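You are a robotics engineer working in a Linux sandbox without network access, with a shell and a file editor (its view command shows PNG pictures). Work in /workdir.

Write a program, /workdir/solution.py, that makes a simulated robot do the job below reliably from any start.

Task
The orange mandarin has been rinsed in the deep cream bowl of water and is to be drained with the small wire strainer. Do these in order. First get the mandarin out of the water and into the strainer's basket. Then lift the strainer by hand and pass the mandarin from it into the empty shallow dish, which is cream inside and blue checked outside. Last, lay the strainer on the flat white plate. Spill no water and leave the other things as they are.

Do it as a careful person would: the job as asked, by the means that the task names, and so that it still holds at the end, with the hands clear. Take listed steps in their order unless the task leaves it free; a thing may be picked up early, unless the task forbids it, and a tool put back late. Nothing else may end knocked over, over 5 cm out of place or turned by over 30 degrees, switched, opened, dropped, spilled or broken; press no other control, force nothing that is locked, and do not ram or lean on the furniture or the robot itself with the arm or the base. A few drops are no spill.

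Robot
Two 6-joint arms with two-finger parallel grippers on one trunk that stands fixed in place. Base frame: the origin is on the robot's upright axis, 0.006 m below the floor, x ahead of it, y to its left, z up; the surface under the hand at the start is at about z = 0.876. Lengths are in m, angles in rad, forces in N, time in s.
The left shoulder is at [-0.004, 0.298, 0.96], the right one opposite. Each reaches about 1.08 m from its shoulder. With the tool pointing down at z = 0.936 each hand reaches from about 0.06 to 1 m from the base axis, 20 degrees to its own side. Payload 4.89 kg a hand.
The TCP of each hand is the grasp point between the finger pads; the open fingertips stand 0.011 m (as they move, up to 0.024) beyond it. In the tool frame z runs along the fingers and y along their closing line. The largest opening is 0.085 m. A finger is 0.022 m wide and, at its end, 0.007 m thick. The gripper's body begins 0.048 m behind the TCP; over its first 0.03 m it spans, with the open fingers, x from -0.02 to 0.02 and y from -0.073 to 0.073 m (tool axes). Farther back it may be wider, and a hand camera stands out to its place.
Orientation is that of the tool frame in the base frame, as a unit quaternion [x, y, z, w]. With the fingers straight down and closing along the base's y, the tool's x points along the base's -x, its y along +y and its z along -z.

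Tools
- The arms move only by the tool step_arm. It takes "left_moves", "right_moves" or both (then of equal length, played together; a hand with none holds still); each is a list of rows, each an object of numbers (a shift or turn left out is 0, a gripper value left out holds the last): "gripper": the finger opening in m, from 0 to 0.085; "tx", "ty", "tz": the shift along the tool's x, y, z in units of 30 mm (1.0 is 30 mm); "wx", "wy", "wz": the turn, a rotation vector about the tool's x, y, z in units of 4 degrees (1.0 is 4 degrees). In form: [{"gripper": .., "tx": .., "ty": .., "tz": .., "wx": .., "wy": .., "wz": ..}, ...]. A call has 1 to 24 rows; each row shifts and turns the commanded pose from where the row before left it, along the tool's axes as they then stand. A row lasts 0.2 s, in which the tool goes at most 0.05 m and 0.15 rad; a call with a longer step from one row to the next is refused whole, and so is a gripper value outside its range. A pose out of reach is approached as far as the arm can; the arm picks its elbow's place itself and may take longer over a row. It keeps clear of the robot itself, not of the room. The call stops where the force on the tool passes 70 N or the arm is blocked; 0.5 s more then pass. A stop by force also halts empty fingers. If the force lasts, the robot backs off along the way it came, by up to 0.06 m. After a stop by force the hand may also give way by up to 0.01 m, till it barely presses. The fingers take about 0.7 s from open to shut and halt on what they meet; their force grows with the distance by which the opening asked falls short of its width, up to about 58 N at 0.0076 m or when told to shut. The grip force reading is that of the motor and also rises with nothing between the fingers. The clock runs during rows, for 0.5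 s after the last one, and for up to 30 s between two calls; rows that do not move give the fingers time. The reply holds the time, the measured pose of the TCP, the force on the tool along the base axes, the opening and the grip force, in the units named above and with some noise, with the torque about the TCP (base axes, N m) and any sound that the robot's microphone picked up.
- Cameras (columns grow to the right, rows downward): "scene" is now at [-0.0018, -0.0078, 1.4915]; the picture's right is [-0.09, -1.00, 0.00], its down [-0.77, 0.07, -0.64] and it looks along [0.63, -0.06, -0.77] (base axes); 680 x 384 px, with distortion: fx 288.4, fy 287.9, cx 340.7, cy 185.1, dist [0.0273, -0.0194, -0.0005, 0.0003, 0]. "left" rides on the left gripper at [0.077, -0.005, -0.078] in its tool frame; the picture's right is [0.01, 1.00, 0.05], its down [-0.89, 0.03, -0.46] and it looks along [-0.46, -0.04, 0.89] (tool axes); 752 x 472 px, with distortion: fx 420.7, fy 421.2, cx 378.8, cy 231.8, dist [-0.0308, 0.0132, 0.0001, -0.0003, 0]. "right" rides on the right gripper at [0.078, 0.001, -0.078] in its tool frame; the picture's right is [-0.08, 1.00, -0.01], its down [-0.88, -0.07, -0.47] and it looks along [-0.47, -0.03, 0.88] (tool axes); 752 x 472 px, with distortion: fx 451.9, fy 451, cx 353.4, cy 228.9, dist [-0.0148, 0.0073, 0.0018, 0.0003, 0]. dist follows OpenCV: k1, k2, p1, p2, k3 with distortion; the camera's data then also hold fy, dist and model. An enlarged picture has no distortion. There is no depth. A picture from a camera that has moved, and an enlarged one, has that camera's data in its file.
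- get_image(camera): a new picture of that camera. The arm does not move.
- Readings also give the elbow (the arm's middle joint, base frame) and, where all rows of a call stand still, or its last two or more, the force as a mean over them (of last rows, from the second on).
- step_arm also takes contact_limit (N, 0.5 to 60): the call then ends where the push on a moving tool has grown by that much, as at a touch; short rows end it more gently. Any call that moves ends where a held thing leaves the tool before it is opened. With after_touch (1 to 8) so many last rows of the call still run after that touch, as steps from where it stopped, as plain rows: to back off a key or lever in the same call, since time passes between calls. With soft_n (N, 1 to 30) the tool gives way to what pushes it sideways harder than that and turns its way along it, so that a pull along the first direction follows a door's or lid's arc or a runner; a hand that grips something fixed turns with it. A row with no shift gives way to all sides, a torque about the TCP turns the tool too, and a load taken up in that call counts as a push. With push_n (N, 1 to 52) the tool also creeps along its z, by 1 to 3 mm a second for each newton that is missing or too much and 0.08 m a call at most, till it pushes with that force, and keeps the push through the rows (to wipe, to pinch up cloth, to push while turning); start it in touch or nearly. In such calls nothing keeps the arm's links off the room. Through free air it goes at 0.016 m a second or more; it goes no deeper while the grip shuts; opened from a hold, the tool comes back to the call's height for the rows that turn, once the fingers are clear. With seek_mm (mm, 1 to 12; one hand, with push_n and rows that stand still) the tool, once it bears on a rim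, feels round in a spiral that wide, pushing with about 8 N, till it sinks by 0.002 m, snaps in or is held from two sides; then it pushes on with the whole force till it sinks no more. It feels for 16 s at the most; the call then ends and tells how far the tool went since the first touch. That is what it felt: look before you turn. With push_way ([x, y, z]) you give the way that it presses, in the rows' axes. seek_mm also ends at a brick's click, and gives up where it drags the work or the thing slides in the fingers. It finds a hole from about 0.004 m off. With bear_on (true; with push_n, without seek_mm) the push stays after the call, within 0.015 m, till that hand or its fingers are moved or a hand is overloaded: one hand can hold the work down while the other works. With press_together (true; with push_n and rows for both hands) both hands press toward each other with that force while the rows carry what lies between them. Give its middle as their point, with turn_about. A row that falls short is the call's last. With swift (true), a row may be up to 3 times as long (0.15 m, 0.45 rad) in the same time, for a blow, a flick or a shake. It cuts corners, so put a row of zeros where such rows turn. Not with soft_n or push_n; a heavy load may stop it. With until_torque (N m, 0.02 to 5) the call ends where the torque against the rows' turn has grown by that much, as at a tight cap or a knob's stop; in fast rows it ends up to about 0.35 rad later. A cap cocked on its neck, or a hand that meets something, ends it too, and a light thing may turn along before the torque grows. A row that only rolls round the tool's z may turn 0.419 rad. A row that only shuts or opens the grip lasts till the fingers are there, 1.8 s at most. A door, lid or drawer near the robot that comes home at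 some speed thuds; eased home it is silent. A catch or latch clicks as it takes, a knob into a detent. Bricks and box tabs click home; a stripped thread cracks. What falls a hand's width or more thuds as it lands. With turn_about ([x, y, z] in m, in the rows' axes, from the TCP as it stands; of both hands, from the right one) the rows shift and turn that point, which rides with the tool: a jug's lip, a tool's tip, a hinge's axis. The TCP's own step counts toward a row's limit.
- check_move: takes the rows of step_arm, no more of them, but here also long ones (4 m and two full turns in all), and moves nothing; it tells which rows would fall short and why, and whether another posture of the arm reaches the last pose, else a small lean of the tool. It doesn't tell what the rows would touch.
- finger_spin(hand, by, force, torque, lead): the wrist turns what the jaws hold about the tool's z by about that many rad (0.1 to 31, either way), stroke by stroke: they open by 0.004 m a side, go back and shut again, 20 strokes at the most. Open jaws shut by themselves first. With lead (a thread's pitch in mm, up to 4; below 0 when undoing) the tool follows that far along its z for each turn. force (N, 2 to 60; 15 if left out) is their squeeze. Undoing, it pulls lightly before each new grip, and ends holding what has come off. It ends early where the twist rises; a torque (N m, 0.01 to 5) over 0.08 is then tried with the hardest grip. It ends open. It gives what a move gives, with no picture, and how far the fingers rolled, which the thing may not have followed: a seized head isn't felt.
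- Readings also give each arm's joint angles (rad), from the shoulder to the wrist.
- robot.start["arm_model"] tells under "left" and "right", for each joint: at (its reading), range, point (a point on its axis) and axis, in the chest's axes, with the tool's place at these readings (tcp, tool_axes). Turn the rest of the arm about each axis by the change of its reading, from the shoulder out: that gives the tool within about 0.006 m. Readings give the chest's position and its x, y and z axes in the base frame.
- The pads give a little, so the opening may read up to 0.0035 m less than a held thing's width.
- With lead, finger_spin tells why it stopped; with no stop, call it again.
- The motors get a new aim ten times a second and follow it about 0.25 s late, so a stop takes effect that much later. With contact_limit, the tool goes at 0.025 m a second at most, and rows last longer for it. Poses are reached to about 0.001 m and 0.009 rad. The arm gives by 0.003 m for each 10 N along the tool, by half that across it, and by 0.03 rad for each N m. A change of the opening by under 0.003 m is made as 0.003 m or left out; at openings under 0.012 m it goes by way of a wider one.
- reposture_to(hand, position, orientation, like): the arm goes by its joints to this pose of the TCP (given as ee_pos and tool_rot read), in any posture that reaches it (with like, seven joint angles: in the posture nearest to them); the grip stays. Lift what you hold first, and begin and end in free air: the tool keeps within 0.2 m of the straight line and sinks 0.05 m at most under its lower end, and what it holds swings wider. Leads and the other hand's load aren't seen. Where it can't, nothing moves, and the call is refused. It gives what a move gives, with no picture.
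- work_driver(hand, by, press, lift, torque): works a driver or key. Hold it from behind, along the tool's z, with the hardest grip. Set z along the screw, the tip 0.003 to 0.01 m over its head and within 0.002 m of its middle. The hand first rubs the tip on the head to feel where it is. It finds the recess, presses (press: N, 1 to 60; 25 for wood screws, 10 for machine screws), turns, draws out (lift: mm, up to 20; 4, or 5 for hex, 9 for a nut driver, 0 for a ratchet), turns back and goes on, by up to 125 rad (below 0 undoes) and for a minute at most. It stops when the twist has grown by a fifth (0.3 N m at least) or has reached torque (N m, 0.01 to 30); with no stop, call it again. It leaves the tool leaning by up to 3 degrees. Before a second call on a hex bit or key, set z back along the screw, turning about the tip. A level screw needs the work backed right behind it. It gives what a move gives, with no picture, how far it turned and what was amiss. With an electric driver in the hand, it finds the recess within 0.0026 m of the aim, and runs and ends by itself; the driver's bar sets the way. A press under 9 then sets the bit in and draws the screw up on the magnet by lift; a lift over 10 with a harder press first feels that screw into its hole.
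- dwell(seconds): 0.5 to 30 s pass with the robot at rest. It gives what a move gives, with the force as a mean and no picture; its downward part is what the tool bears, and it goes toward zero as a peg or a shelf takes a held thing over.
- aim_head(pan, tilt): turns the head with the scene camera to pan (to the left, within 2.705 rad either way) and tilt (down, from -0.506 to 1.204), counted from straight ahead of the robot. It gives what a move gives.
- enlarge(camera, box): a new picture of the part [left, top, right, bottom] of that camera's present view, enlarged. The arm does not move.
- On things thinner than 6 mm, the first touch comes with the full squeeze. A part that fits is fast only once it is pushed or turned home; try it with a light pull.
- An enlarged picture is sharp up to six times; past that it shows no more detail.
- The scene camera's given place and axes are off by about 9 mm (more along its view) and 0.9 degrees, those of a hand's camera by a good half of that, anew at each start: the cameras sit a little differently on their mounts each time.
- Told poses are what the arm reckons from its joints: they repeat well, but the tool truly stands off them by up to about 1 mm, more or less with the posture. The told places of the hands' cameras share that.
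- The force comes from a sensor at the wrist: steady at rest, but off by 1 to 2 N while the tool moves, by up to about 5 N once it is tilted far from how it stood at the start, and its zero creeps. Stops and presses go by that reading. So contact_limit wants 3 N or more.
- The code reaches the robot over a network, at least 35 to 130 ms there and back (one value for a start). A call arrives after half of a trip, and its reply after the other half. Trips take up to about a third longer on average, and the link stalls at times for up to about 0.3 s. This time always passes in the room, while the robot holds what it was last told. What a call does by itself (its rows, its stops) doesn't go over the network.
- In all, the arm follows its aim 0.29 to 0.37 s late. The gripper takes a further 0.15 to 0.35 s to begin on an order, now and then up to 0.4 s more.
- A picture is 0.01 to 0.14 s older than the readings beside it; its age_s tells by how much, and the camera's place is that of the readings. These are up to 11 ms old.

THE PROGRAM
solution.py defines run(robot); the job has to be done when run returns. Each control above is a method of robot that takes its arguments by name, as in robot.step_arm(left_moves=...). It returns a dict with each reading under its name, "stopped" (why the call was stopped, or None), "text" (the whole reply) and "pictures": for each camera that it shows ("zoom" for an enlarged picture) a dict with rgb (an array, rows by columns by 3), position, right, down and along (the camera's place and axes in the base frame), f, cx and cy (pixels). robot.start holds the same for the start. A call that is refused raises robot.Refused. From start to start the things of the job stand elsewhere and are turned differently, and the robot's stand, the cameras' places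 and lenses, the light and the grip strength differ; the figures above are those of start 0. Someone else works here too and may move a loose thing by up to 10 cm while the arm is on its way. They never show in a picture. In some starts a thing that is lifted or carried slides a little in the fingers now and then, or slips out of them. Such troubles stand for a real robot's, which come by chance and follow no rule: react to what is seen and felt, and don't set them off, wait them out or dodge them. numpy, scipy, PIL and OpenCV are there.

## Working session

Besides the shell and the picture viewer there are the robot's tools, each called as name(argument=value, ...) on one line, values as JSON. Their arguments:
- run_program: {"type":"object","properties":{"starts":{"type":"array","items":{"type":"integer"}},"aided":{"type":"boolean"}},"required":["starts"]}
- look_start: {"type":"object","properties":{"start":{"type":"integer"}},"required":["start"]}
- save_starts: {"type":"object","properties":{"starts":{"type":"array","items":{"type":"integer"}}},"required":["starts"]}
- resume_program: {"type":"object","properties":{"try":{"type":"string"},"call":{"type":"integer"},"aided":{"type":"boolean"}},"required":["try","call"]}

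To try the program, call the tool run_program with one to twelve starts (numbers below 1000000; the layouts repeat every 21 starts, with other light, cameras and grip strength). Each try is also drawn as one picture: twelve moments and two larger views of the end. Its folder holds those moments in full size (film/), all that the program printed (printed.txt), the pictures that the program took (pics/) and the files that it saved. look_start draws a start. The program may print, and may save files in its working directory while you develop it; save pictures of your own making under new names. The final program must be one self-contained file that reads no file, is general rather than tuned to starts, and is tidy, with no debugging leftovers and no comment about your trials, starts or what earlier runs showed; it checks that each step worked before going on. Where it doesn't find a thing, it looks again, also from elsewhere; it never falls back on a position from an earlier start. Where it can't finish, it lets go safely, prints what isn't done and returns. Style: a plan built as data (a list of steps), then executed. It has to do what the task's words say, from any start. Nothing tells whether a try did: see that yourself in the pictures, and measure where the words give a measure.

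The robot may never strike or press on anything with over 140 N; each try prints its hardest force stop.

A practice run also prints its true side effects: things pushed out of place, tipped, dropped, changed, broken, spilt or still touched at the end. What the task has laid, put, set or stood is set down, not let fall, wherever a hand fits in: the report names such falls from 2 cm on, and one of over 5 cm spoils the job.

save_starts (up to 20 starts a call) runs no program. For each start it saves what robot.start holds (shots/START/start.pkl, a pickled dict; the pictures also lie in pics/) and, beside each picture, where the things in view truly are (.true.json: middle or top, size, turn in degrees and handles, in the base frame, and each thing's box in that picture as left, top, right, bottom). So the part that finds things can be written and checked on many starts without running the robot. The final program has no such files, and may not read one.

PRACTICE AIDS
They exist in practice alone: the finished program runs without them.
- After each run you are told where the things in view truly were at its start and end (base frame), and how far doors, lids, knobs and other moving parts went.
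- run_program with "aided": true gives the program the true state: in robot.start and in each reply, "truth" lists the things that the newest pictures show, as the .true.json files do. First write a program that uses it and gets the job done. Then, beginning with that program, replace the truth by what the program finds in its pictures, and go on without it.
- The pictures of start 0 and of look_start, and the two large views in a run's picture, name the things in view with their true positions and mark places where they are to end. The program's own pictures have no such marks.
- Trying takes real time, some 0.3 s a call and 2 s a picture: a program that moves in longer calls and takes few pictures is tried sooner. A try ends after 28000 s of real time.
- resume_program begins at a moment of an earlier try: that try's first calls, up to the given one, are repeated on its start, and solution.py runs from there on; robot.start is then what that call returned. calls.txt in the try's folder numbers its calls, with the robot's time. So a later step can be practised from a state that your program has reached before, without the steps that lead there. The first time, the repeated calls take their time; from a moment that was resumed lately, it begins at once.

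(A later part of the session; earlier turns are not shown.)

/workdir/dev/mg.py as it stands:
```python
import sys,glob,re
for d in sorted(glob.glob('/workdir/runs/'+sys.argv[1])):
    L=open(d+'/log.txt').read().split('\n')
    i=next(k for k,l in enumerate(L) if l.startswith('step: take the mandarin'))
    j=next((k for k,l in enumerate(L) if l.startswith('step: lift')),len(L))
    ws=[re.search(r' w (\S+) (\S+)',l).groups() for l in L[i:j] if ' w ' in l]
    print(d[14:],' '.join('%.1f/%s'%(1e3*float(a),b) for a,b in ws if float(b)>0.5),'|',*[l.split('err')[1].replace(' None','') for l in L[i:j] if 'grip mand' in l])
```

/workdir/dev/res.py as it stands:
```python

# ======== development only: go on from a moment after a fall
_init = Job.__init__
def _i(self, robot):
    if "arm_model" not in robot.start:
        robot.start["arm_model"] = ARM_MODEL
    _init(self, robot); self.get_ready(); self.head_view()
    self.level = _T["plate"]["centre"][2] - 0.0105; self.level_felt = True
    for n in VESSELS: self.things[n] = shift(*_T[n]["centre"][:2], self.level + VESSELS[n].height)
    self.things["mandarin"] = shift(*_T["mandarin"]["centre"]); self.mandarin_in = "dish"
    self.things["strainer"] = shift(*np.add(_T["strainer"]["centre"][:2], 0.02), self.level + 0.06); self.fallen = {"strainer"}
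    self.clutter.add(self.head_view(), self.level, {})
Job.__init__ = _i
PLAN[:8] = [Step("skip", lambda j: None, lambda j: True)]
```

run_program(starts=[1067], aided=true)

```text
start 1067: the program ran to its end; ended at 98 s after 68 calls; force stops 0; side effects: none; picture: runs/058_start1067/film.png
truly, at the start (base frame, m): mandarin middle [0.458, 0.098, 0.892], turned -84.0 degrees; tea strainer middle [0.507, -0.33, 0.884], turned 169.0 degrees; checked dish middle [0.423, -0.081, 0.876], turned -21.0 degrees; side plate middle [0.8, 0.267, 0.871], turned -61.0 degrees; cereal bowl middle [0.458, 0.098, 0.895], turned -84.0 degrees; enamel mug middle [0.606, -0.064, 0.901], turned -154.0 degrees; enamel mug middle [0.603, -0.197, 0.901], turned 177.0 degrees; tea bag middle [0.648, 0.054, 0.864]; tea bag middle [0.658, 0.119, 0.864]; milk pan middle [0.738, -0.482, 0.908], turned 94.0 degrees; sponge middle [0.586, -0.609, 0.877]; main switch middle [0.86, -0.483, 0.93], turned to 48.0 degrees (shut 0.0, open 48.0); kettle lid middle [0.91, -0.348, 0.974], turned 55.0 degrees; water pump switch middle [0.855, -0.529, 0.93], turned to 48.0 degrees (shut 0.0, open 48.0); stove kettle middle [0.902, -0.359, 0.953], turned 55.0 degrees; fridge switch middle [0.85, -0.574, 0.93], turned to 48.0 degrees (shut 0.0, open 48.0)
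truly, at the end (base frame, m): mandarin middle [0.465, -0.324, 0.908], turned -124.0 degrees; tea strainer middle [0.507, -0.331, 0.885], turned 169.0 degrees; checked dish middle [0.423, -0.081, 0.876], turned -21.0 degrees; side plate middle [0.8, 0.267, 0.871], turned -61.0 degrees; enamel mug middle [0.603, -0.197, 0.901], turned 177.0 degrees; enamel mug middle [0.606, -0.064, 0.901], turned -154.0 degrees; linen drawer middle [0.464, -0.366, 0.731], slid to 0.0 (shut 0.0, open 0.36); sponge middle [0.586, -0.609, 0.877]; milk pan middle [0.738, -0.482, 0.908], turned 94.0 degrees; dial middle [0.712, 0.487, 0.909], turned to 0.0 degrees (shut 0.0, open 355.0); kettle lid middle [0.91, -0.348, 0.974], turned 55.0 degrees
truly, parts that move: main switch turns from 0 (shut) to 48 (open) degrees: 48 at the start, 48 to 48 on the way, 48 at the end; water pump switch turns from 0 (shut) to 48 (open) degrees: 48 at the start, 48 to 48 on the way, 48 at the end; fridge switch turns from 0 (shut) to 48 (open) degrees: 48 at the start, 48 to 48 on the way, 48 at the end; bench light switch turns from 0 (shut) to 48 (open) degrees: 48 at the start, 48 to 48 on the way, 48 at the end; dial turns from 0 (shut) to 355 (open) degrees: 0 at the start, 0 to 0 on the way, 0 at the end; linen drawer slides from 0 (shut) to 360 (open) mm: 0 at the start, 0 to 0 on the way, 0 at the end; utensil drawer slides from 0 (shut) to 360 (open) mm: 0 at the start, 0 to 0 on the way, 0 at the end
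Done. | cpu 9 pics 25
```

```bash
cd /workdir/dev && python3 mg.py '058*'
```

```text
058_start1067 60.8/2.4 60.5/2.7 60.5/4.8 59.9/7.9 59.6/10.5 59.6/9.3 59.6/10.0 59.6/9.6 59.6/9.6 59.6/9.7 |  [0.8 1.3 -0.3]  [1.9 0.1 -0.6]  [1.3 0.0 -0.7]
```

```bash
cd /workdir/dev; cat build.sh; wc -l p?_*.py; cat p6_job.py
```

```text
cd /workdir/dev; cat p1_geom.py p2_shapes.py p3_view.py p4_find.py p5_hand.py p6_job.py > V.py
if [ "$1" = final ]; then cp V.py ../solution.py; else cat V.py dbg.py > ../solution.py; fi
if [ "$1" = drop ]; then sed "s/DROPSPEC/$2/" drop.py >> ../solution.py; sed -i 's/^MAX_SETBACKS = 8/MAX_SETBACKS = 4/' ../solution.py; fi
if [ "$1" = res ]; then cat arm.py res.py >> ../solution.py; sed -i "s/^MAX_SETBACKS = 8/MAX_SETBACKS = 3/" ../solution.py; fi
python3 -c "import V"
   74 p1_geom.py
   80 p2_shapes.py
  153 p3_view.py
  252 p4_find.py
  232 p5_hand.py
  728 p6_job.py
 1519 total
# ---------------------------------------------------------------- the job

ROUGH_LEVEL = 0.87      # the counter's height is only roughly known until it has been touched
HEADROOM = 0.115        # at this height over the counter a hand passes above the mugs,
LOW_HEADROOM = 0.05     # and at this one above the dish and the plate
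FRUIT_IN_HAND = np.array([0, 0, 0.01])
HANDLE_OPENING, FRUIT_OPENING = 0.04, 0.077
LIGHT_HOLD = 4.5        # a squeeze (N) that holds the mandarin and leaves no dent
HANDOVER_COST = 3.0     # what passing the strainer to the other hand counts against strain and crowding
CRAMPED = 1.8           # and the crowding from which the fingers don't fit beside the handle
COMPASS = np.arange(0, 360, 15) * DEG

# hover is where the hand takes its last look, way the tool poses of the action itself.
Option = namedtuple("Option", "cost hand hover way")


def cheapest(options, what):
    best = min(options, key=lambda option: option.cost, default=None)
    if best is None or not np.isfinite(best.cost):
        raise Setback(f"{what} is out of reach")
    return best


def least_cost(options):
    return min((option.cost for option in options), default=np.inf)


def viewpoint(hands, point, distance):
    """The handiest pose from which one of these hands sees a point from above."""
    options = []
    for hand, yaw, lean in itertools.product(hands, COMPASS[::2], np.array([0, 15, 30]) * DEG):
        pose = hand.arm.pointing_at(point, yaw, lean) @ shift(*-place(hand.mount) - distance * hand.gaze)
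        effort = 0.2 * np.linalg.norm(turn_between(hand.tool, pose)) + apart(place(hand.tool), place(pose))
        beyond = 20 * max(0, pose[0, 3] - 0.7)
        options.append(Option(hand.arm.strain([pose]) + effort + beyond + lean, hand, pose, []))
    return cheapest(options, "the viewpoint")


def handle_grasp(lean, skew=0.0):
    """Tool pose in the strainer's frame: across the handle, leaning toward its end, the camera over the basket."""
    depth = 0.011 + 0.006 * abs(np.sin(lean))
    return (shift(*GRIP_POINT) @ turn(HANDLE_SLOPE * Y) @ turn(skew * Z) @ turn(-lean * Y) @ turn(np.pi * X)
            @ shift(z=-depth))


def resting_tool(lying, grip):
    """Tool pose at which a thing held at grip lies so, but for a droop that the hand can't lean far enough to undo."""
    return lying @ turn(max(0, np.arctan2(grip[2, 0], grip[0, 0]) - 35 * DEG) * Y) @ inverse(grip)


class Job:
    def __init__(self, robot):
        self.link = Link(robot)
        self.hands = [Hand(self.link, side) for side in HANDS]
        self.hand = self.hands[0]
        self.calibrated = self.level_felt = False
        self.level = ROUGH_LEVEL
        self.head_error = UNMOVED
        self.clutter = Clutter()
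        self.things = {}
        self.fallen = set()
        self.mandarin_in = None

    # ---- moving

    def cross(self, hand, goal):
        """Go over the counter to a pose; a load stays low and over bare counter, where a fall does least harm."""
        def swept(way, points):
            return np.array([transform(pose, points) for pose in way])

        def exposure(way):
            harm = self.clutter.harm(heights, swept(way[1:], transform(load.pose, load.body))).mean(1)
            return CAREFUL.rows(way) @ (0.15 + np.sqrt(harm))

        def lacking(points, floors):
            return (self.level + self.clutter.lookup(floors, points) - points[..., 2]).max(1).clip(0)

        if apart(place(hand.tool), place(goal)) < 0.025 and np.linalg.norm(turn_between(hand.tool, goal)) < 0.3:
            return hand.move([goal], CAREFUL)
        load, heights, ways = hand.load, self.clutter.heights(self.things), hand.arm.routes(hand.tool, goal)
        floors = np.clip(ndimage.maximum_filter(heights, 11) + 0.02, LOW_HEADROOM if load else HEADROOM, HEADROOM)
        for way in sorted(ways, key=exposure) if load else ways:
            lift = lacking(swept(way, hand.hull()), floors)
            if load:
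                tall = np.where(heights > LOW_HEADROOM, heights, -1)
                lift = np.maximum(lift, lacking(swept(way, transform(load.pose, load.droop)), tall))
            needed = np.array(way)[:, 2, 3] + ndimage.maximum_filter(lift, 3)
            arch = np.minimum(np.maximum.accumulate(needed), np.maximum.accumulate(needed[::-1])[::-1])
            raised = [shift(z=z - pose[2, 3]) @ pose for pose, z in zip(way, arch)] + [goal]
            if np.isfinite(hand.arm.strain(raised, first=2)):
                return hand.move(raised, CAREFUL if load else BRISK)
        raise Setback("the arm has no way to that pose")

    def park(self, hand):
        goal = shift(*PARKING[hand.side], ROUGH_LEVEL + 0.33) @ FINGERS_DOWN
        if np.linalg.norm(place(hand.tool) - place(goal)) > 0.02:
            self.cross(hand, goal)

    def go(self, hand, goal):
        """Take a hand to a pose, with the other one out of its way."""
        for other in self.hands:
            if other is not hand:
                self.park(other)
        self.hand = hand
        self.cross(hand, goal)

    def rise(self, height, pace=CAREFUL):
        self.hand.move([shift(z=height) @ self.hand.tool], pace)

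    def step_aside(self, distance):
        """Take the load sideways, over bare counter if there is any, to clear the view of what lies under it."""
        def cost(pose):
            body = transform(pose @ hand.load.pose, hand.load.body)
            return 0.2 * hand.arm.strain([pose]) + self.clutter.harm(heights, body).mean()

        hand, heights = self.hand, self.clutter.heights(self.things)
        bearings = heading(hand.tool) + np.array([60, 90, 120, -60, -90, -120]) * DEG
        poses = [shift(distance * np.cos(b), distance * np.sin(b)) @ hand.tool for b in bearings]
        self.cross(hand, min(poses, key=cost))

    def rate(self, hand, hover, way, hull, heights, extra=0.0):
        """An option with its cost: the arm's strain, and how hand and wrist crowd other things."""
        cost = hand.arm.strain([shift(z=0.07) @ hover, hover, *way]) + extra
        if np.isfinite(cost):
            bodies = (np.concatenate([transform(pose, hull), hand.arm.underside(pose)]) for pose in way[::3])
            cost += max(self.clutter.risk(heights, body - self.level * Z) for body in bodies)
        return Option(cost, hand, hover, way)

    # ---- looking

    def note_mandarin(self, view, sighting):
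        """Work out from a sighting what the mandarin lies in, and where."""
        def rest_in(name):
            if name == "strainer":
                return transform(self.things[name], FRUIT_SEAT), 0.016
            vessel, rim = VESSELS[name], place(self.things[name])
            return rim + (FRUIT_HALF_HEIGHT + vessel.floor - vessel.height) * Z, vessel.radius - 0.015

        def outside(name):
            rest, room = rest_in(name)
            return apart(sighting.at_height(rest[2]), rest) - room

        height, self.mandarin_in = self.level + FRUIT_HALF_HEIGHT, None
        self.things.setdefault("bowl", shift(*sighting.at_height(height)[:2], self.level + VESSELS["bowl"].height))
        for name in ("strainer", *VESSELS):
            if name in self.things and outside(name) < 0.1:
                self.spot(view, name)
                if outside(name) < 0:
                    height, self.mandarin_in = rest_in(name)[0][2], name
                    break
        self.things["mandarin"] = shift(*sighting.at_height(height))

    def spot(self, view, name, anywhere=False):
        """Look for a thing in a picture, near its last place or anywhere; tells whether it was found."""
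        guess = None if anywhere else self.things.get(name)
        region = WORK_AREA if guess is None else around(place(guess), 0.14)
        if name == "mandarin":
            sighting = find_mandarin(view, self.level + 0.035)
            if sighting:
                self.note_mandarin(view, sighting)
            return sighting is not None
        sightings, clear = orange_sightings(view), view.clear.copy()
        for sighting in sightings:
            view.hide(sighting.hull)
        if name == "strainer":
            fit = find_strainer(view, region, self.level, guess, name in self.fallen)
        else:
            others = [self.things.get(other) for other in VESSELS if other != name]
            fit = find_vessel(view, name, region, self.level, guess, others)
        view.clear = clear
        if fit:
            self.things[name] = fit.pose
        return fit is not None

    def head_view(self, box=None):
        return View(self.link.picture("scene", box), self.head_error)

    def head_close_up(self, whole, region):
        corners = whole.project(list(itertools.product(*region, [self.level + 0.02])))
        box = np.clip([corners.min(0), corners.max(0)], 0, np.subtract(whole.rgb.shape[1::-1], 1))
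        return self.head_view(box.ravel())

    def head_view_of(self, name):
        return self.head_close_up(self.head_view(), around(place(self.things[name]), 0.16))

    def head_views(self, name):
        """Enlarged pictures of parts of the counter, the likeliest for that thing first."""
        whole = self.head_view()
        self.clutter.add(whole, self.level, {})
        parts = (self.head_close_up(whole, ((0.3, 1.0), (y - 0.3, y + 0.3)))
                 for y in self.nearest_first(name, (-0.3, 0.03, 0.36)))
        if name != "strainer":
            return parts
        # Its wires are told from other things only in a close-up.
        hints = sorted((hint for part in parts for hint in strainer_hints(part, WORK_AREA, self.level)[:3]),
                       key=lambda hint: -hint[0])
        return (self.head_close_up(whole, around(transform(pose, STRAINER_MIDDLE), 0.12)) for _, pose in hints[:5])

    def nearest_first(self, name, ys):
        last_y = self.things[name][1, 3] if name in self.things else 0.0
        return sorted(ys, key=lambda y: abs(y - last_y))

    def search_views(self, name):
        """Pictures from ever other places: the head's, again with the arm moved aside, then the hands' from above."""
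        yield from self.head_views(name)
        if self.hand.load:
            for aside in np.sign(self.hand.arm.base[1]) * np.array([0.12, -0.24]):
                self.cross(self.hand, shift(-0.03, aside, 0.06) @ self.hand.tool)
                yield from self.head_views(name)
                yield self.hand_view()
            return
        self.park(self.hand)
        yield from self.head_views(name)
        for y, x in itertools.product(self.nearest_first(name, (-0.44, -0.22, 0.0, 0.22, 0.44)), (0.48, 0.76)):
            option = viewpoint(self.hands, np.array([x, y, self.level]), 0.45)
            self.go(option.hand, option.hover)
            yield self.hand_view()

    def search(self, name, views=None):
        """Find a thing anywhere; views that are passed in again go on after the picture that showed it."""
        if not any(self.spot(view, name, anywhere=True) for view in views or self.search_views(name)):
            raise Setback(f"the {name} is nowhere to be seen")

    def hand_view(self):
        view = self.hand.view()
        if self.holding("strainer"):
            self.measure_strainer_grip(view)
            view.hide(view.project(transform(self.hand.tool @ self.hand.load.pose, BASKET_BODY)))
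        elif self.holding("mandarin"):
            self.check_fruit_grip(view)
        return view

    def inspect(self, name, hands=None):
        """Measure a thing from above with an empty hand; returns the picture."""
        views = self.search_views(name)
        if name not in self.things:
            self.search(name, views)
        for _ in range(6):
            target = transform(self.things[name], STRAINER_MIDDLE) if name == "strainer" else place(self.things[name])
            option = viewpoint(hands or self.hands, target, 0.36 if name == "plate" else 0.31)
            self.go(option.hand, option.hover)
            view, before = self.hand_view(), place(self.things[name])
            if not self.spot(view, name):
                self.search(name, views)
            elif apart(before, place(self.things[name])) < 0.06:
                self.clutter.add(view, self.level, {name: self.things[name]})
                return view
        raise Setback(f"the {name} can't be made out from above")

    def still_there(self, name):
        """Whether a new picture from the hand confirms a thing's place; None if it doesn't show the thing."""
        view, before = self.hand_view(), self.things[name]
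        if not self.spot(view, name):
            return None
        now = self.things[name]
        return bool(apart(place(before), place(now)) < 0.007 and abs(wrap(heading(now) - heading(before))) < 8 * DEG)

    def close_in(self, name, options):
        """Hover at the best option for a thing, following the thing if it has moved; returns that option."""
        views = self.search_views(name)
        for _ in range(6):
            rated = options()
            best = cheapest(rated, f"the {name}")
            self.go(best.hand, best.hover)
            confirmed = self.still_there(name)
            if confirmed:
                refined = next(new for old, new in zip(rated, options()) if old is best)
                if np.isfinite(refined.cost):
                    return refined
            elif confirmed is None:
                self.rise(0.1)
                if not self.spot(self.hand_view(), name):
                    self.search(name, views)
        raise Setback(f"the {name} isn't where it was seen")

    # ---- what the hand holds

    def holding(self, name):
        return self.hand.load is not None and self.hand.load.name == name

    def lost(self, name):
        pose = self.hand.tool @ self.hand.load.pose
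        self.things[name], self.hand.load = shift(z=self.level + 0.06 - pose[2, 3]) @ pose, None
        self.fallen.add(name)
        return Setback(f"the {name} is no longer in the hand")

    def check_fruit_grip(self, view):
        hand = self.hand
        if hand.squeeze < 1.5 and not self.shows_orange(view, place(hand.tool @ hand.load.pose)):
            raise self.lost("mandarin")

    def measure_strainer_grip(self, view):
        hand = self.hand
        if hand.opening < 0.004:
            raise self.lost("strainer")
        guess = hand.tool @ hand.load.pose
        pose = find_held_strainer(view, guess)
< truncated lines 311-400 >
... DEG)
            bother = 2 * taker.arm.strain([shift(z=0.13) @ regrasp, regrasp]) + 3 * apart(spot, here)
            options.append(self.rate(hand, shift(z=0.06) @ rest, [rest], hull, heights, bother))
        return options

    def nearest_turn(self, options):
        """Favour the options that the loaded hand reaches with little turning."""
        roll = self.hand.arm.posture(self.hand.tool)[1]
        return [o._replace(cost=o.cost + 0.15 * abs(self.hand.arm.posture(o.hover)[1] - roll)) for o in options]

    # ---- handling the strainer

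    def grip_handle(self, options):
        self.hand.set_opening(HANDLE_OPENING)
        option = self.close_in("strainer", options)
        hand, grasp = option.hand, option.way[0]
        hand.reach_into(grasp, 0.04, "handle")
        if not self.still_there("strainer"):
            raise Setback("the handle isn't between the fingers")
        hand.ease_opening(0.016)
        hand.set_opening(0)
        if not 0.008 < hand.opening < 0.026:
            raise Setback("the fingers missed the handle")
        held = inverse(hand.tool) @ self.things.pop("strainer") @ shift(*GRIP_POINT)
        pitch = np.arctan2(held[2, 0], held[0, 0])
        squared = shift(held[0, 3], 0, held[2, 3]) @ turn(np.pi * X) @ turn(pitch * Y) @ shift(*-GRIP_POINT)
        hand.load = Load("strainer", squared, STRAINER_BODY, BASKET_DROOP)
        self.rise(0.025, SLOW)

    def draw_clear(self):
        """Draw the empty strainer away from what it lies against, with the fingertips in its basket."""
        def room_after(pull):
            heights = self.clutter.heights(self.things)
            beside_grip = self.clutter.lookup(self.clutter.room(heights), transform(strainer, GRIP_POINT) + pull)
            track = transform(strainer, STRAINER_BODY) + np.linspace(0.25 * pull, pull, 4)[:, None]
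            return beside_grip - 0.3 * self.clutter.harm(heights, track).mean()

        hand, strainer = self.hand, self.things["strainer"]
        pull = max((transform(turn(yaw * Z), 0.045 * X) for yaw in COMPASS), key=room_after)
        dips = (hand.arm.pointing_at(place(strainer), yaw, 0) for yaw in COMPASS)
        dip = min(dips, key=lambda pose: hand.arm.strain([pose]))
        hand.set_opening(0)
        self.go(hand, shift(z=0.06) @ dip)
        hand.move([dip, shift(*1.3 * pull) @ dip, shift(*pull) @ dip], SLOW, contact_limit=4)
        self.rise(0.06, GENTLE)

    def set_down(self, rest):
        """Lower the load toward the tool pose at which it should rest, and let go where it touches."""
        hand, name = self.hand, self.hand.load.name
        hand.move([shift(z=hand.tool[2, 3] - rest[2, 3]) @ rest, shift(z=0.02) @ rest], SLOW, contact_limit=4)
        hand.lower_to_touch(shift(z=-0.008) @ rest)
        self.things[name], hand.load = hand.tool @ hand.load.pose, None
        self.let_go(HANDLE_OPENING if name == "strainer" else FRUIT_OPENING)

    def let_go(self, opening):
        hand = self.hand
        hand.ease_opening(opening - 0.004)
        hand.set_opening(opening)
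        hand.move([hand.tool @ shift(z=-0.03)], SLOW)
        self.rise(0.05)

    def set_on_counter(self, taker):
        """Set the load down on a bare stretch where the taker can grasp it, planning anew if it slides on the way."""
        hand = self.hand
        for _ in range(3):
            load = hand.load
            option = cheapest(self.nearest_turn(self.counter_rests(hand, taker)), "a bare stretch of the counter")
            self.go(hand, option.hover)
            self.hand_view()
            if hand.load is load:
                break
        self.set_down(option.way[0])

    # ---- the steps

    def get_ready(self):
        self.link.call("aim_head", pan=0.0, tilt=0.82)
        for hand in self.hands:
            hand.set_opening(0.085)
            self.park(hand)
            for _ in range(3):
                if hand.calibrate():
                    break
                hand.move([shift(0.02, -0.15 * hand.tool[1, 3], -0.03) @ hand.tool], BRISK)
            else:
                raise Setback(f"the {hand.side} camera doesn't show the fingers clearly")
        self.calibrated = True

    def look_for_mandarin(self):
        self.search("mandarin")

    def touch_counter(self):
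        merit = np.minimum(self.clutter.room(self.clutter.heights(self.things)), 0.13)
        merit -= 0.1 * self.clutter.distances(place(self.things["bowl"]))
        spot = self.clutter.cells[np.unravel_index(merit.argmax(), merit.shape)]
        pose = shift(*spot[:2], ROUGH_LEVEL + fingertip_reach(0.018)) @ FINGERS_DOWN
        hand = min(self.hands, key=lambda h: apart(h.arm.base, spot))
        hand.set_opening(0.018)
        self.go(hand, shift(z=HEADROOM) @ pose)
        hand.move([shift(z=0.025) @ pose], SLOW, contact_limit=4)
        if not hand.lower_to_touch(shift(z=-0.03) @ pose):
            raise Setback("the counter wasn't felt")
        level = hand.tool[2, 3] - fingertip_reach(hand.opening)
        self.things = {name: shift(z=level - self.level) @ pose for name, pose in self.things.items()}
        self.level, self.level_felt = level, True
        self.rise(0.06)

    def survey(self):
        """Turn the head camera's told axes to where the hand sees the mandarin, then find the other things."""
        from_above = self.inspect("mandarin")
        self.park(self.hand)
        centre = place(self.things["mandarin"])
        sighting = find_mandarin(self.head_view_of("mandarin"), centre[2])
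        if sighting:
            swing = turn(np.cross(sighting.ray, unit(centre - sighting.origin)))
            self.head_error = shift(*sighting.origin) @ swing @ shift(*-sighting.origin) @ self.head_error
        self.clutter = Clutter()
        self.clutter.add(from_above, self.level, {})
        for name in ("dish", "plate", "strainer"):
            self.search(name)

    def take_mandarin(self):
        def whole_cost(hand):
            return least_cost(self.fruit_grasps(hand)) + least_cost(self.seatings(hand, FRUIT_IN_HAND))

        self.free_hand()
        self.inspect("strainer")
        if not self.mandarin_found():
            self.search("mandarin")
        hand = min(self.hands, key=whole_cost)
        hand.set_opening(FRUIT_OPENING)
        self.inspect("mandarin", [hand])
        grasp = self.close_in("mandarin", lambda: self.fruit_grasps(hand)).way[0]
        hand.reach_into(grasp, 0.06, "mandarin")
        if not hand.pinch(2 * FRUIT_RADIUS, LIGHT_HOLD):
            raise Setback("the fingers missed the mandarin")
        held = shift(*place(inverse(hand.tool) @ self.things.pop("mandarin"))) @ turn(np.pi * X)
        hand.load = Load("mandarin", held, FRUIT_BODY, FRUIT_BODY - 0.02 * Z)
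        self.rise(0.06, SLOW)

    def seat_mandarin(self):
        hand = self.hand
        seat = self.close_in("strainer", lambda: self.nearest_turn(self.seatings(hand, place(hand.load.pose)))).way[0]
        hand.move([shift(z=0.035) @ seat, shift(z=0.016) @ seat], SLOW, contact_limit=4)
        if not self.still_there("strainer"):
            raise Setback("the basket isn't under the mandarin")
        hand.lower_to_touch(seat)
        self.things["mandarin"], hand.load = shift(*place(hand.tool @ hand.load.pose)), None
        self.let_go(FRUIT_OPENING)

    def lift_strainer(self):
        def grasps(hand):
            return self.handle_grasps(hand, (25, 30, 35, 40), 35)

        def whole_cost(hand):
            best = min(grasps(hand), key=lambda option: option.cost)
            grip = inverse(best.way[0]) @ self.things["strainer"]
            to_plate = min(least_cost(self.layings(hand, grip)), HANDOVER_COST)
            return best.cost + least_cost(self.pourings(hand, grip)) + to_plate

        hand = min(self.hands, key=whole_cost)
        if hand is not self.hand:
            self.inspect("strainer", [hand])
        self.grip_handle(lambda: grasps(hand))
        self.things.pop("mandarin", None)

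    def tip_mandarin(self):
        hand = self.hand
        option = self.close_in("dish", lambda: self.nearest_turn(self.pourings(hand, hand.load.pose)))
        if not self.mandarin_in_lifted_basket():
            raise Setback("the mandarin has left the basket on the way")
        first = option.way[0]
        hand.move([shift(z=0.05) @ first], GENTLE)
        if self.still_there("dish") is False:
            raise Setback("the dish isn't under the basket")
        hand.move([shift(z=0.012) @ first], SLOW, contact_limit=4)
        if not hand.lower_to_touch(shift(z=-0.02) @ first):
            raise Setback("the floor of the dish wasn't felt")
        error = hand.tool[2, 3] - first[2, 3]
        way = [shift(z=error + 0.003) @ pose for pose in option.way]
        hand.move(way[:1], SLOW)
        hand.follow(way, Pace(0.005, 0.025), contact_limit=8)
        hand.move([shift(z=0.06) @ hand.tool], SLOW)
        hand.move([shift(z=0.035) @ option.hover], CAREFUL)
        self.step_aside(0.12)

    def ready_strainer(self):
        """Get the strainer into a hand that reaches the plate, by way of the counter."""
        def grasps():
            return self.handle_grasps(taker, (-15, 0, 15, 25, 35), 15)

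        if self.strainer_can_reach_plate():
            return
        taker = self.plate_hand()
        if self.holding("strainer"):
            self.set_on_counter(taker)
        self.inspect("strainer", [taker])
        on_counter = abs(self.things["strainer"][2, 3] - self.level - STRAINER_LYING[2, 3]) < 0.01
        if on_counter and least_cost(grasps()) > CRAMPED:
            self.draw_clear()
            self.inspect("strainer", [taker])
        self.grip_handle(grasps)

    def lay_strainer(self):
        hand = self.hand
        self.set_down(self.close_in("plate", lambda: self.nearest_turn(self.layings(hand, hand.load.pose))).way[0])

    def withdraw(self):
        for hand in self.hands:
            self.park(hand)

    # ---- their checks

    def cameras_ready(self):
        return self.calibrated

    def mandarin_found(self):
        return "mandarin" in self.things

    def counter_felt(self):
        return self.level_felt

    def things_found(self):
        return all(name in self.things for name in ("strainer", *VESSELS))

    def mandarin_in_hand(self):
        if self.holding("mandarin"):
            self.hand_view()
        return self.holding("mandarin")

    def mandarin_in_basket(self):
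        self.free_hand_of("strainer")
        return not self.hand.load and self.spot(self.inspect("strainer"), "mandarin") and self.mandarin_in == "strainer"

    def mandarin_in_lifted_basket(self):
        if not self.holding("strainer"):
            return False
        view = self.hand.view()
        self.measure_strainer_grip(view)
        seat = transform(self.hand.tool @ self.hand.load.pose, FRUIT_SEAT)
        seen = self.shows_orange(view, seat)
        return self.shows_orange(View(self.link.picture("scene")), seat) if seen is None else seen

    def mandarin_in_dish(self):
        return not self.mandarin_in_lifted_basket() and self.dish_shows_mandarin(self.hand_view())

    def dish_shows_mandarin(self, first_view):
        self.mandarin_in = None
        views = itertools.chain([first_view], self.search_views("dish"))
        return any(self.spot(view, "mandarin") for view in views) and self.mandarin_in == "dish"

    def plate_hand(self):
        if "plate" not in self.things:
            self.search("plate")
        return min(self.hands, key=lambda hand: apart(hand.arm.base, place(self.things["plate"])))

    def strainer_can_reach_plate(self):
        if not self.holding("strainer"):
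            return False
        self.hand_view()
        bearable = np.inf if self.hand is self.plate_hand() else HANDOVER_COST
        return least_cost(self.layings(self.hand, self.hand.load.pose)) < bearable

    def strainer_on_plate(self):
        if self.hand.load or self.mandarin_in != "dish" or not self.spot(self.inspect("plate"), "strainer"):
            return False
        return apart(transform(self.things["strainer"], -0.04 * X), place(self.things["plate"])) < 0.04

    def all_in_place(self):
        hands_clear = all(hand.tool[2, 3] > self.level + 2 * HEADROOM for hand in self.hands)
        return hands_clear and self.dish_shows_mandarin(self.head_view_of("dish"))

    # ---- after a setback

    def back_off(self):
        """Get the hand up into free air, keeping only what it is known to hold."""
        hand = self.hand
        if not hand.load and hand.squeeze > 2:
            hand.set_opening(hand.opening + 0.02)
        height = self.level + HEADROOM - transform(hand.tool, hand.hull())[:, 2].min()
        if height > 0:
            self.rise(height, GENTLE)

    def free_hand_of(self, name):
        if self.holding(name):
            self.free_hand()

    def free_hand(self):
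        for hand in self.hands:
            if hand.load:
                self.hand = hand
                self.set_on_counter(hand)


# ---------------------------------------------------------------- the plan

Step = namedtuple("Step", "name act check")

PLAN = [
    Step("get ready", Job.get_ready, Job.cameras_ready),
    Step("find the mandarin", Job.look_for_mandarin, Job.mandarin_found),
    Step("feel the height of the counter", Job.touch_counter, Job.counter_felt),
    Step("find the other things", Job.survey, Job.things_found),
    Step("take the mandarin", Job.take_mandarin, Job.mandarin_in_hand),
    Step("set the mandarin in the basket", Job.seat_mandarin, Job.mandarin_in_basket),
    Step("lift the strainer", Job.lift_strainer, Job.mandarin_in_lifted_basket),
    Step("tip the mandarin into the dish", Job.tip_mandarin, Job.mandarin_in_dish),
    Step("take the strainer in a hand that reaches the plate", Job.ready_strainer, Job.strainer_can_reach_plate),
    Step("lay the strainer on the plate", Job.lay_strainer, Job.strainer_on_plate),
    Step("withdraw the hands", Job.withdraw, Job.all_in_place),
]
MAX_SETBACKS = 8


def attempt(action, job):
    """Run an action or a check; a setback is reported and counts as failure."""
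    try:
        return action(job)
    except Setback as setback:
        print(f"Setback: {setback}")
        return False


def run(robot):
    job = Job(robot)
    index = setbacks = 0
    while index < len(PLAN) and setbacks < MAX_SETBACKS:
        step = PLAN[index]
        print(f"step: {step.name}")
        if attempt(step.act, job) is False:
            attempt(Job.back_off, job)
        if not attempt(step.check, job):
            setbacks += 1
            # Go on after the latest step whose result still holds.
            index = next((i for i in reversed(range(index)) if attempt(PLAN[i].check, job)), -1)
        index += 1
    if index == len(PLAN):
        print("Done.")
        return
    for action in (Job.back_off, Job.free_hand, Job.withdraw):
        attempt(action, job)
    print("Not done: " + "; ".join(step.name for step in PLAN[index:-1] or PLAN[-1:]))
```

```bash
cd /workdir/dev; cat p5_hand.py
```

```text
# ---------------------------------------------------------------- arms

class Pace(namedtuple("Pace", "stride swing")):
    """The greatest shift and turn of one row."""

    def rows(self, poses):
        """How many rows each leg of a way takes."""
        return np.array([max(np.linalg.norm(place(b) - place(a)) / self.stride,
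                             np.linalg.norm(turn_between(a, b)) / self.swing, 1e-6) for a, b in zip(poses, poses[1:])])

    def track(self, poses):
        """A way's first pose and its pose after each row, easing in and out."""
        marks = np.cumsum([0, *self.rows(poses)])
        ramp = [0.25, 0.6] if self.stride > SLOW.stride else []
        progress = np.cumsum([0] + ramp + [1] * int(marks[-1] + 1 - 2 * sum(ramp)) + ramp[::-1])
        track = []
        for where in np.interp(progress / progress[-1] * marks[-1], marks, np.arange(len(poses))):
            i = min(int(where), len(poses) - 2)
            a, b, share = poses[i], poses[i + 1], where - i
            track.append(shift(*share * (place(b) - place(a))) @ a @ turn(share * turn_between(a, b)))
        return track


BRISK, CAREFUL, GENTLE = Pace(0.04, 0.13), Pace(0.022, 0.09), Pace(0.012, 0.06)
SLOW, CREEP = Pace(0.005, 0.04), Pace(0.0012, 0.02)
TOLERANCE = Pace(0.012, 0.1)    # a hand that ends farther from its pose has fallen short
MAX_ROWS = 24
FINGERS_DOWN = turn(np.pi * Y)
PARKING = {"left": (0.38, 0.48), "right": (0.36, -0.62)}
# What a hand holds: its pose in the tool's frame, its hull, and its hull should it slide down in the fingers.
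Load = namedtuple("Load", "name pose body droop")


class Setback(Exception):
    """A step didn't go as planned; the plan may take it up again."""


class Link:
    """The robot with its latest readings."""

    def __init__(self, robot):
        self.robot = robot
        self.readings = dict(robot.start)

    def call(self, control, **arguments):
        try:
            reply = getattr(self.robot, control)(**arguments)
        except self.robot.Refused as refusal:
            raise Setback(f"{control} was refused: {refusal}") from refusal
        self.readings.update(reply)
        return reply

    def picture(self, camera, box=None):
        if box is None:
            return self.call("get_image", camera=camera)["pictures"][camera]
        return self.call("enlarge", camera=camera, box=[int(value) for value in box])["pictures"]["zoom"]


class Arm:
    """Closed-form geometry of an arm with its elbow up and its wrist as at the start."""

    MAX_ROLL = 2.9
    UNDER_JOINT = circle(0.05, 8)[:, 0] - 0.08 * Z

    def __init__(self, model, chest):
        points, axes = np.array(model["point"]), np.array(model["axis"])

        def span(a, b):
            return np.linalg.norm(np.cross(points[b] - points[a], axes[1]))

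        self.base = points[0] + chest
        self.offset = (points[5] - points[0]) @ axes[1]
        self.stretch = span(1, 3) + span(3, 4)
        self.neck = (points[6] - points[5]) @ axes[5]
        self.hand = np.linalg.norm(points[5] + self.neck * axes[5] - model["tcp"])
        self.other_upper_arm = self.base * [1, -0.7, 1]
        self.unreached = []

    def pointing_at(self, point, yaw, lean):
        """Tool pose at a point, with the fingers down but leaning away from the shoulder."""
        bearing = np.arctan2(*(point - self.base)[1::-1])
        return shift(*point) @ turn(bearing * Z) @ turn(-lean * Y) @ turn(yaw * Z) @ FINGERS_DOWN

    def wrist(self, tool):
        return place(tool) - self.hand * tool[:3, 2]

    def posture(self, tool):
        """Strain (infinite out of reach), roll of the last joint, and the places of the three wrist joints."""
        pointing, wrist = tool[:3, 2], self.wrist(tool)
        out = wrist - self.base
        bearing = np.arctan2(out[1], out[0]) - np.arcsin(self.offset / max(np.hypot(*out[:2]), 0.2))
        across = np.array([-np.sin(bearing), np.cos(bearing), 0])
        ahead = unit(np.cross(pointing, across))
        knuckle = wrist - abs(self.neck) * ahead
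        forearm = knuckle - self.offset * across
        roll = np.arctan2(tool[:3, 1] @ ahead, -tool[:3, 0] @ ahead)
        slack = self.stretch - np.linalg.norm(forearm - self.base)
        sideways = abs(pointing @ across)
        gap = min(apart(joint, self.other_upper_arm) for joint in (wrist, knuckle, forearm))
        if slack < 0.012 or gap < 0.2 or np.hypot(*out[:2]) < 0.24 or sideways > 0.9 or abs(roll) > self.MAX_ROLL:
            strain = np.inf
        else:
            strain = 2 * max(0, 1 - slack / 0.1) ** 2 + sideways ** 4 + (roll / self.MAX_ROLL) ** 8 + 0.02 * roll ** 2
            strain += 100 * max(0, 0.3 - gap) + 20 * sum(np.linalg.norm(wrist - miss) < 0.06 for miss in self.unreached)
        return strain, roll, np.array([wrist, knuckle, forearm])

    def underside(self, tool):
        """Points just under the wrist's joints."""
        return (self.posture(tool)[2][:, None] + self.UNDER_JOINT).reshape(-1, 3)

    def strain(self, poses, first=0):
        """The worst strain along a way, from the first pose on; infinite if the last joint would have to jump."""
        strains, rolls, _ = zip(*map(self.posture, poses))
        return np.inf if np.abs(np.diff(rolls)).max(initial=0) > np.pi else max(strains[first:])

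    def routes(self, start, goal):
        """Ways between two poses, straight or bowed, turning either way: all along, early, or where it is easiest."""
        a, b = place(start), place(goal)
        twist = (goal @ inverse(start))[:2, :2]
        short = np.arctan2(twist[1, 0] - twist[0, 1], twist[0, 0] + twist[1, 1])
        at_ease = self.base + 0.55 * unit(((a + b) / 2 - self.base) * [1, 1, 0])
        at_ease[2] = max(a[2], b[2])
        steps = np.linspace(0, 1, 31)
        bulge = np.outer(np.sin(np.pi * steps), np.cross(Z, b - a))
        tracks = [(np.linspace(a, b, 31) + bow * bulge, np.minimum(haste * steps, 1))
                  for haste in (1, 2, 3) for bow in (0, 0.15, -0.15, 0.3, -0.3, 0.5, -0.5)]
        for begin, end in ((a, at_ease), (at_ease, b), (at_ease, at_ease)):
            points = np.concatenate([np.linspace(a, begin, 15), np.linspace(begin, end, 31), np.linspace(end, b, 15)])
            tracks.append((points, np.pad(steps, 15, "edge")))
        for yaw, (points, shares) in itertools.product((short, short - np.copysign(2 * np.pi, short)), tracks):
            tilt = turn_between(turn(yaw * Z) @ start, goal)
            yield [make_pose(point, (turn(t * yaw * Z) @ start @ turn(t * tilt))[:3, :3])
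                   for point, t in zip(points, shares)]


class Hand:
    def __init__(self, link, side):
        self.link, self.side = link, side
        self.arm = Arm(link.readings["arm_model"][side], np.array(link.readings["chest position"]))
        self.load = None
        self.camera_error = UNMOVED
        view = View(link.picture(side))
        self.mount = inverse(self.tool) @ view.camera
        top_ray = view.rays([(view.centre[0], 0)])[0] @ self.tool[:3, :3]
        past_fingers = unit(np.array([0.011, self.mount[1, 3], 0.011]) - place(self.mount))
        self.gaze = unit(top_ray + past_fingers)

    @property
    def tool(self):
        rotation = Rotation.from_quat(self.link.readings[self.side + "_tool_rot"])
        return make_pose(self.link.readings[self.side + "_ee_pos"], rotation.as_matrix())

    @property
    def opening(self):
        return self.link.readings[self.side + "_grip_width"]

    @property
    def squeeze(self):
        return self.link.readings[self.side + "_grasp_force"]

    def hull(self):
        """Points of the hand and its load, in the tool's frame."""
        held = [transform(self.load.pose, self.load.body)] if self.load else []
        return np.concatenate(hand_parts(self.opening) + held)

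    def view(self):
        view = View(self.link.picture(self.side), self.tool @ self.camera_error @ inverse(self.tool))
        for part in hand_parts(self.opening)[:4]:
            view.hide(view.project(transform(self.tool, part)))
        return view

    def calibrate(self):
        """Correct the camera's told pose by the open fingers; tells whether they were clearly seen."""
        view = View(self.link.picture(self.side))
        self.camera_error, support = mounting_error(view, self.tool)
        return support > 0.77

    def play(self, rows, **options):
        return self.link.call("step_arm", **{self.side + "_moves": rows}, **options)["stopped"]

    def set_opening(self, opening):
        self.play([{"gripper": float(np.clip(opening, 0, 0.085))}])

    def ease_opening(self, opening):
        """Move the fingers in the smallest steps that they make."""
        count = max(1, int(abs(opening - self.opening) / 0.004))
        self.play([{"gripper": float(value)} for value in np.linspace(self.opening, opening, count + 1)[1:]])

    def pinch(self, width, squeeze):
        """Close from that width on until the grip squeezes so much; tells whether it did."""
        for opening in np.arange(width, 0.8 * width, -0.0006):
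            self.set_opening(opening)
            if self.squeeze > squeeze:
                return True
            # The jaws make no small moves, so each try starts from a wider opening.
            self.set_opening(self.opening + 0.004)
        return False

    def follow(self, poses, pace, **options):
        """Go through the poses; returns why the robot stopped early, or None."""
        def row(before, after):
            values = [*place(inverse(before) @ after) / 0.03, *turn_between(before, after) / (4 * DEG)]
            return dict(zip(("tx", "ty", "tz", "wx", "wy", "wz"), map(float, values)))

        track = pace.track([self.tool, *poses])
        for part in (track[i:i + MAX_ROWS + 1] for i in range(0, len(track) - 1, MAX_ROWS)):
            stopped = self.play(list(map(row, part, part[1:])), **options)
            if stopped:
                return stopped
            if TOLERANCE.rows([self.tool, part[-1]])[0] > 1:
                self.arm.unreached.append(self.arm.wrist(part[-1]))
                raise Setback(f"the {self.side} hand fell short")
        return None

    def move(self, poses, pace, **options):
        """Like follow, for ways on which nothing should be met."""
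        stopped = self.follow(poses, pace, **options)
        if stopped:
            raise Setback(stopped)

    def reach_into(self, grasp, run_up, what):
        """Go along the fingers to a grasp; a touch at the very end is the surface that the thing lies on."""
        if self.follow([grasp @ shift(z=-run_up), grasp], SLOW, contact_limit=4):
            if np.linalg.norm(place(self.tool) - place(grasp)) > 0.006:
                raise Setback(f"the fingers met something before they were round the {what}")
            self.move([shift(z=0.001) @ self.tool], SLOW)

    def lower_to_touch(self, pose):
        """Creep toward the pose; tells whether something was touched on the way."""
        return self.follow([pose], CREEP, contact_limit=3) is not None
```

```bash
cd /workdir/dev; sed -n 262,365p p6_job.py
```

```text
            rated = options()
            best = cheapest(rated, f"the {name}")
            self.go(best.hand, best.hover)
            confirmed = self.still_there(name)
            if confirmed:
                refined = next(new for old, new in zip(rated, options()) if old is best)
                if np.isfinite(refined.cost):
                    return refined
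            elif confirmed is None:
                self.rise(0.1)
                if not self.spot(self.hand_view(), name):
                    self.search(name, views)
        raise Setback(f"the {name} isn't where it was seen")

    # ---- what the hand holds

    def holding(self, name):
        return self.hand.load is not None and self.hand.load.name == name

    def lost(self, name):
        pose = self.hand.tool @ self.hand.load.pose
        self.things[name], self.hand.load = shift(z=self.level + 0.06 - pose[2, 3]) @ pose, None
        self.fallen.add(name)
        return Setback(f"the {name} is no longer in the hand")

    def check_fruit_grip(self, view):
        hand = self.hand
        if hand.squeeze < 1.5 and not self.shows_orange(view, place(hand.tool @ hand.load.pose)):
            raise self.lost("mandarin")

    def measure_strainer_grip(self, view):
        hand = self.hand
        if hand.opening < 0.004:
            raise self.lost("strainer")
        guess = hand.tool @ hand.load.pose
        pose = find_held_strainer(view, guess)
        if pose is not None and np.linalg.norm(place(pose) - place(guess)) > 0.007:
            hand.load = hand.load._replace(pose=inverse(hand.tool) @ pose)

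    @staticmethod
    def shows_orange(view, centre):
        """Whether the picture is orange where a mandarin at that place would be; None if it is out of view."""
        pixels = view.project(centre + np.concatenate([circle(r, 12)[:, 0] for r in (0.018, 0.023)])
                              @ view.camera[:3, :3].T)
        shown = view.shows(pixels)
        return bool(view.sample(view.orange, pixels)[shown].mean() > 0.5) if shown.sum() > 1 else None

    # ---- ways of doing each thing

    def fruit_grasps(self, hand):
        centre, heights = place(self.things["mandarin"]), self.clutter.heights(self.things)
        hull, options = np.concatenate(hand_parts(FRUIT_OPENING)), []
        heights[self.clutter.distances(centre) < 0.05] = 0
        if self.mandarin_in:
            off_middle = (centre - place(self.things[self.mandarin_in]))[:2]
            heights[self.clutter.distances(place(self.things[self.mandarin_in])) < 0.11] = 0
        for yaw, lean in itertools.product(COMPASS, (0, 12 * DEG)):
            grasp = hand.arm.pointing_at(centre, yaw, lean) @ shift(*-FRUIT_IN_HAND)
            to_wall = 100 * abs(grasp[:2, 1] @ off_middle) if self.mandarin_in else 0
            options.append(self.rate(hand, grasp @ shift(z=-0.085), [grasp], hull, heights, 8 * lean + to_wall))
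        return options

    def seatings(self, hand, middle):
        """Ways to set the mandarin, held at middle in the tool's frame, into the basket."""
        strainer, heights = self.things["strainer"], self.clutter.heights(self.things)
        over_rim = max(FRUIT_SEAT[2], fingertip_reach(2 * FRUIT_RADIUS) - middle[2] + 0.003)
        upright = np.cross(Z, strainer[2, :3])
        hull, options = np.concatenate(hand_parts(FRUIT_OPENING)), []
        for yaw, share in itertools.product(COMPASS, (0, 1)):
            facing = turn(share * upright) @ turn(yaw * Z) @ FINGERS_DOWN
            seat = strainer @ shift(z=over_rim) @ facing @ shift(*-middle)
            askew = (0.5 + 2 * share) * np.sin(yaw) ** 2 + share
            options.append(self.rate(hand, shift(z=0.05) @ seat @ shift(-0.02), [seat], hull, heights, askew))
        return options

    def handle_grasps(self, hand, leans, favourite):
        strainer, heights = self.things["strainer"], self.clutter.heights(self.things)
        unrolled = strainer @ turn(-np.arctan2(strainer[2, 1], strainer[2, 2]) * X)
        hull, options = np.concatenate(hand_parts(HANDLE_OPENING)), []
        for lean, skew in itertools.product(leans, (0, -8, 8, -16, 16)):
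            grasp = unrolled @ handle_grasp(lean * DEG, skew * DEG)
            grasp[2, 3] += max(0, self.level - transform(grasp, hull)[:, 2].min())
            options.append(self.rate(hand, grasp @ shift(z=-0.06), [grasp], hull, heights,
                                     0.05 * abs(lean - favourite) + 0.25 * abs(skew)))
        return options

    def pourings(self, hand, grip):
        """Ways to tip the basket over its nose, skimming the dish's floor, with the strainer held at grip."""
        dish, heights = VESSELS["dish"], self.clutter.heights(self.things)
        centre = place(self.things["dish"]) - dish.height * Z
        heights[heights == dish.height] = 0
        hull = np.concatenate(hand_parts(0.018) + [transform(grip, STRAINER_BODY)])
        way = []
        for tilt in np.arange(25, 86, 5) * DEG:
            tool = shift(np.interp(tilt, (25 * DEG, 60 * DEG), (-0.012, -0.038))) @ turn(tilt * Y) @ inverse(grip)
            points = transform(tool, hull)
            surface = np.interp(np.hypot(points[:, 0], points[:, 1]), (0.033, dish.radius), (dish.floor, dish.height))
            way.append(shift(z=(surface - points[:, 2]).max() + 0.004) @ tool)
        hover = shift(0.045, 0, LOW_HEADROOM + 0.045) @ inverse(grip)
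        options = []
        for spin in (shift(*centre) @ turn(yaw * Z) for yaw in COMPASS):
            hemmed_in = np.mean(self.clutter.lookup(heights, transform(spin, np.outer((0.09, 0.12, 0.16), X))) != 0)
            options.append(self.rate(hand, spin @ hover, [spin @ pose for pose in way], hull, heights, 0.6 * hemmed_in))
        return options
```

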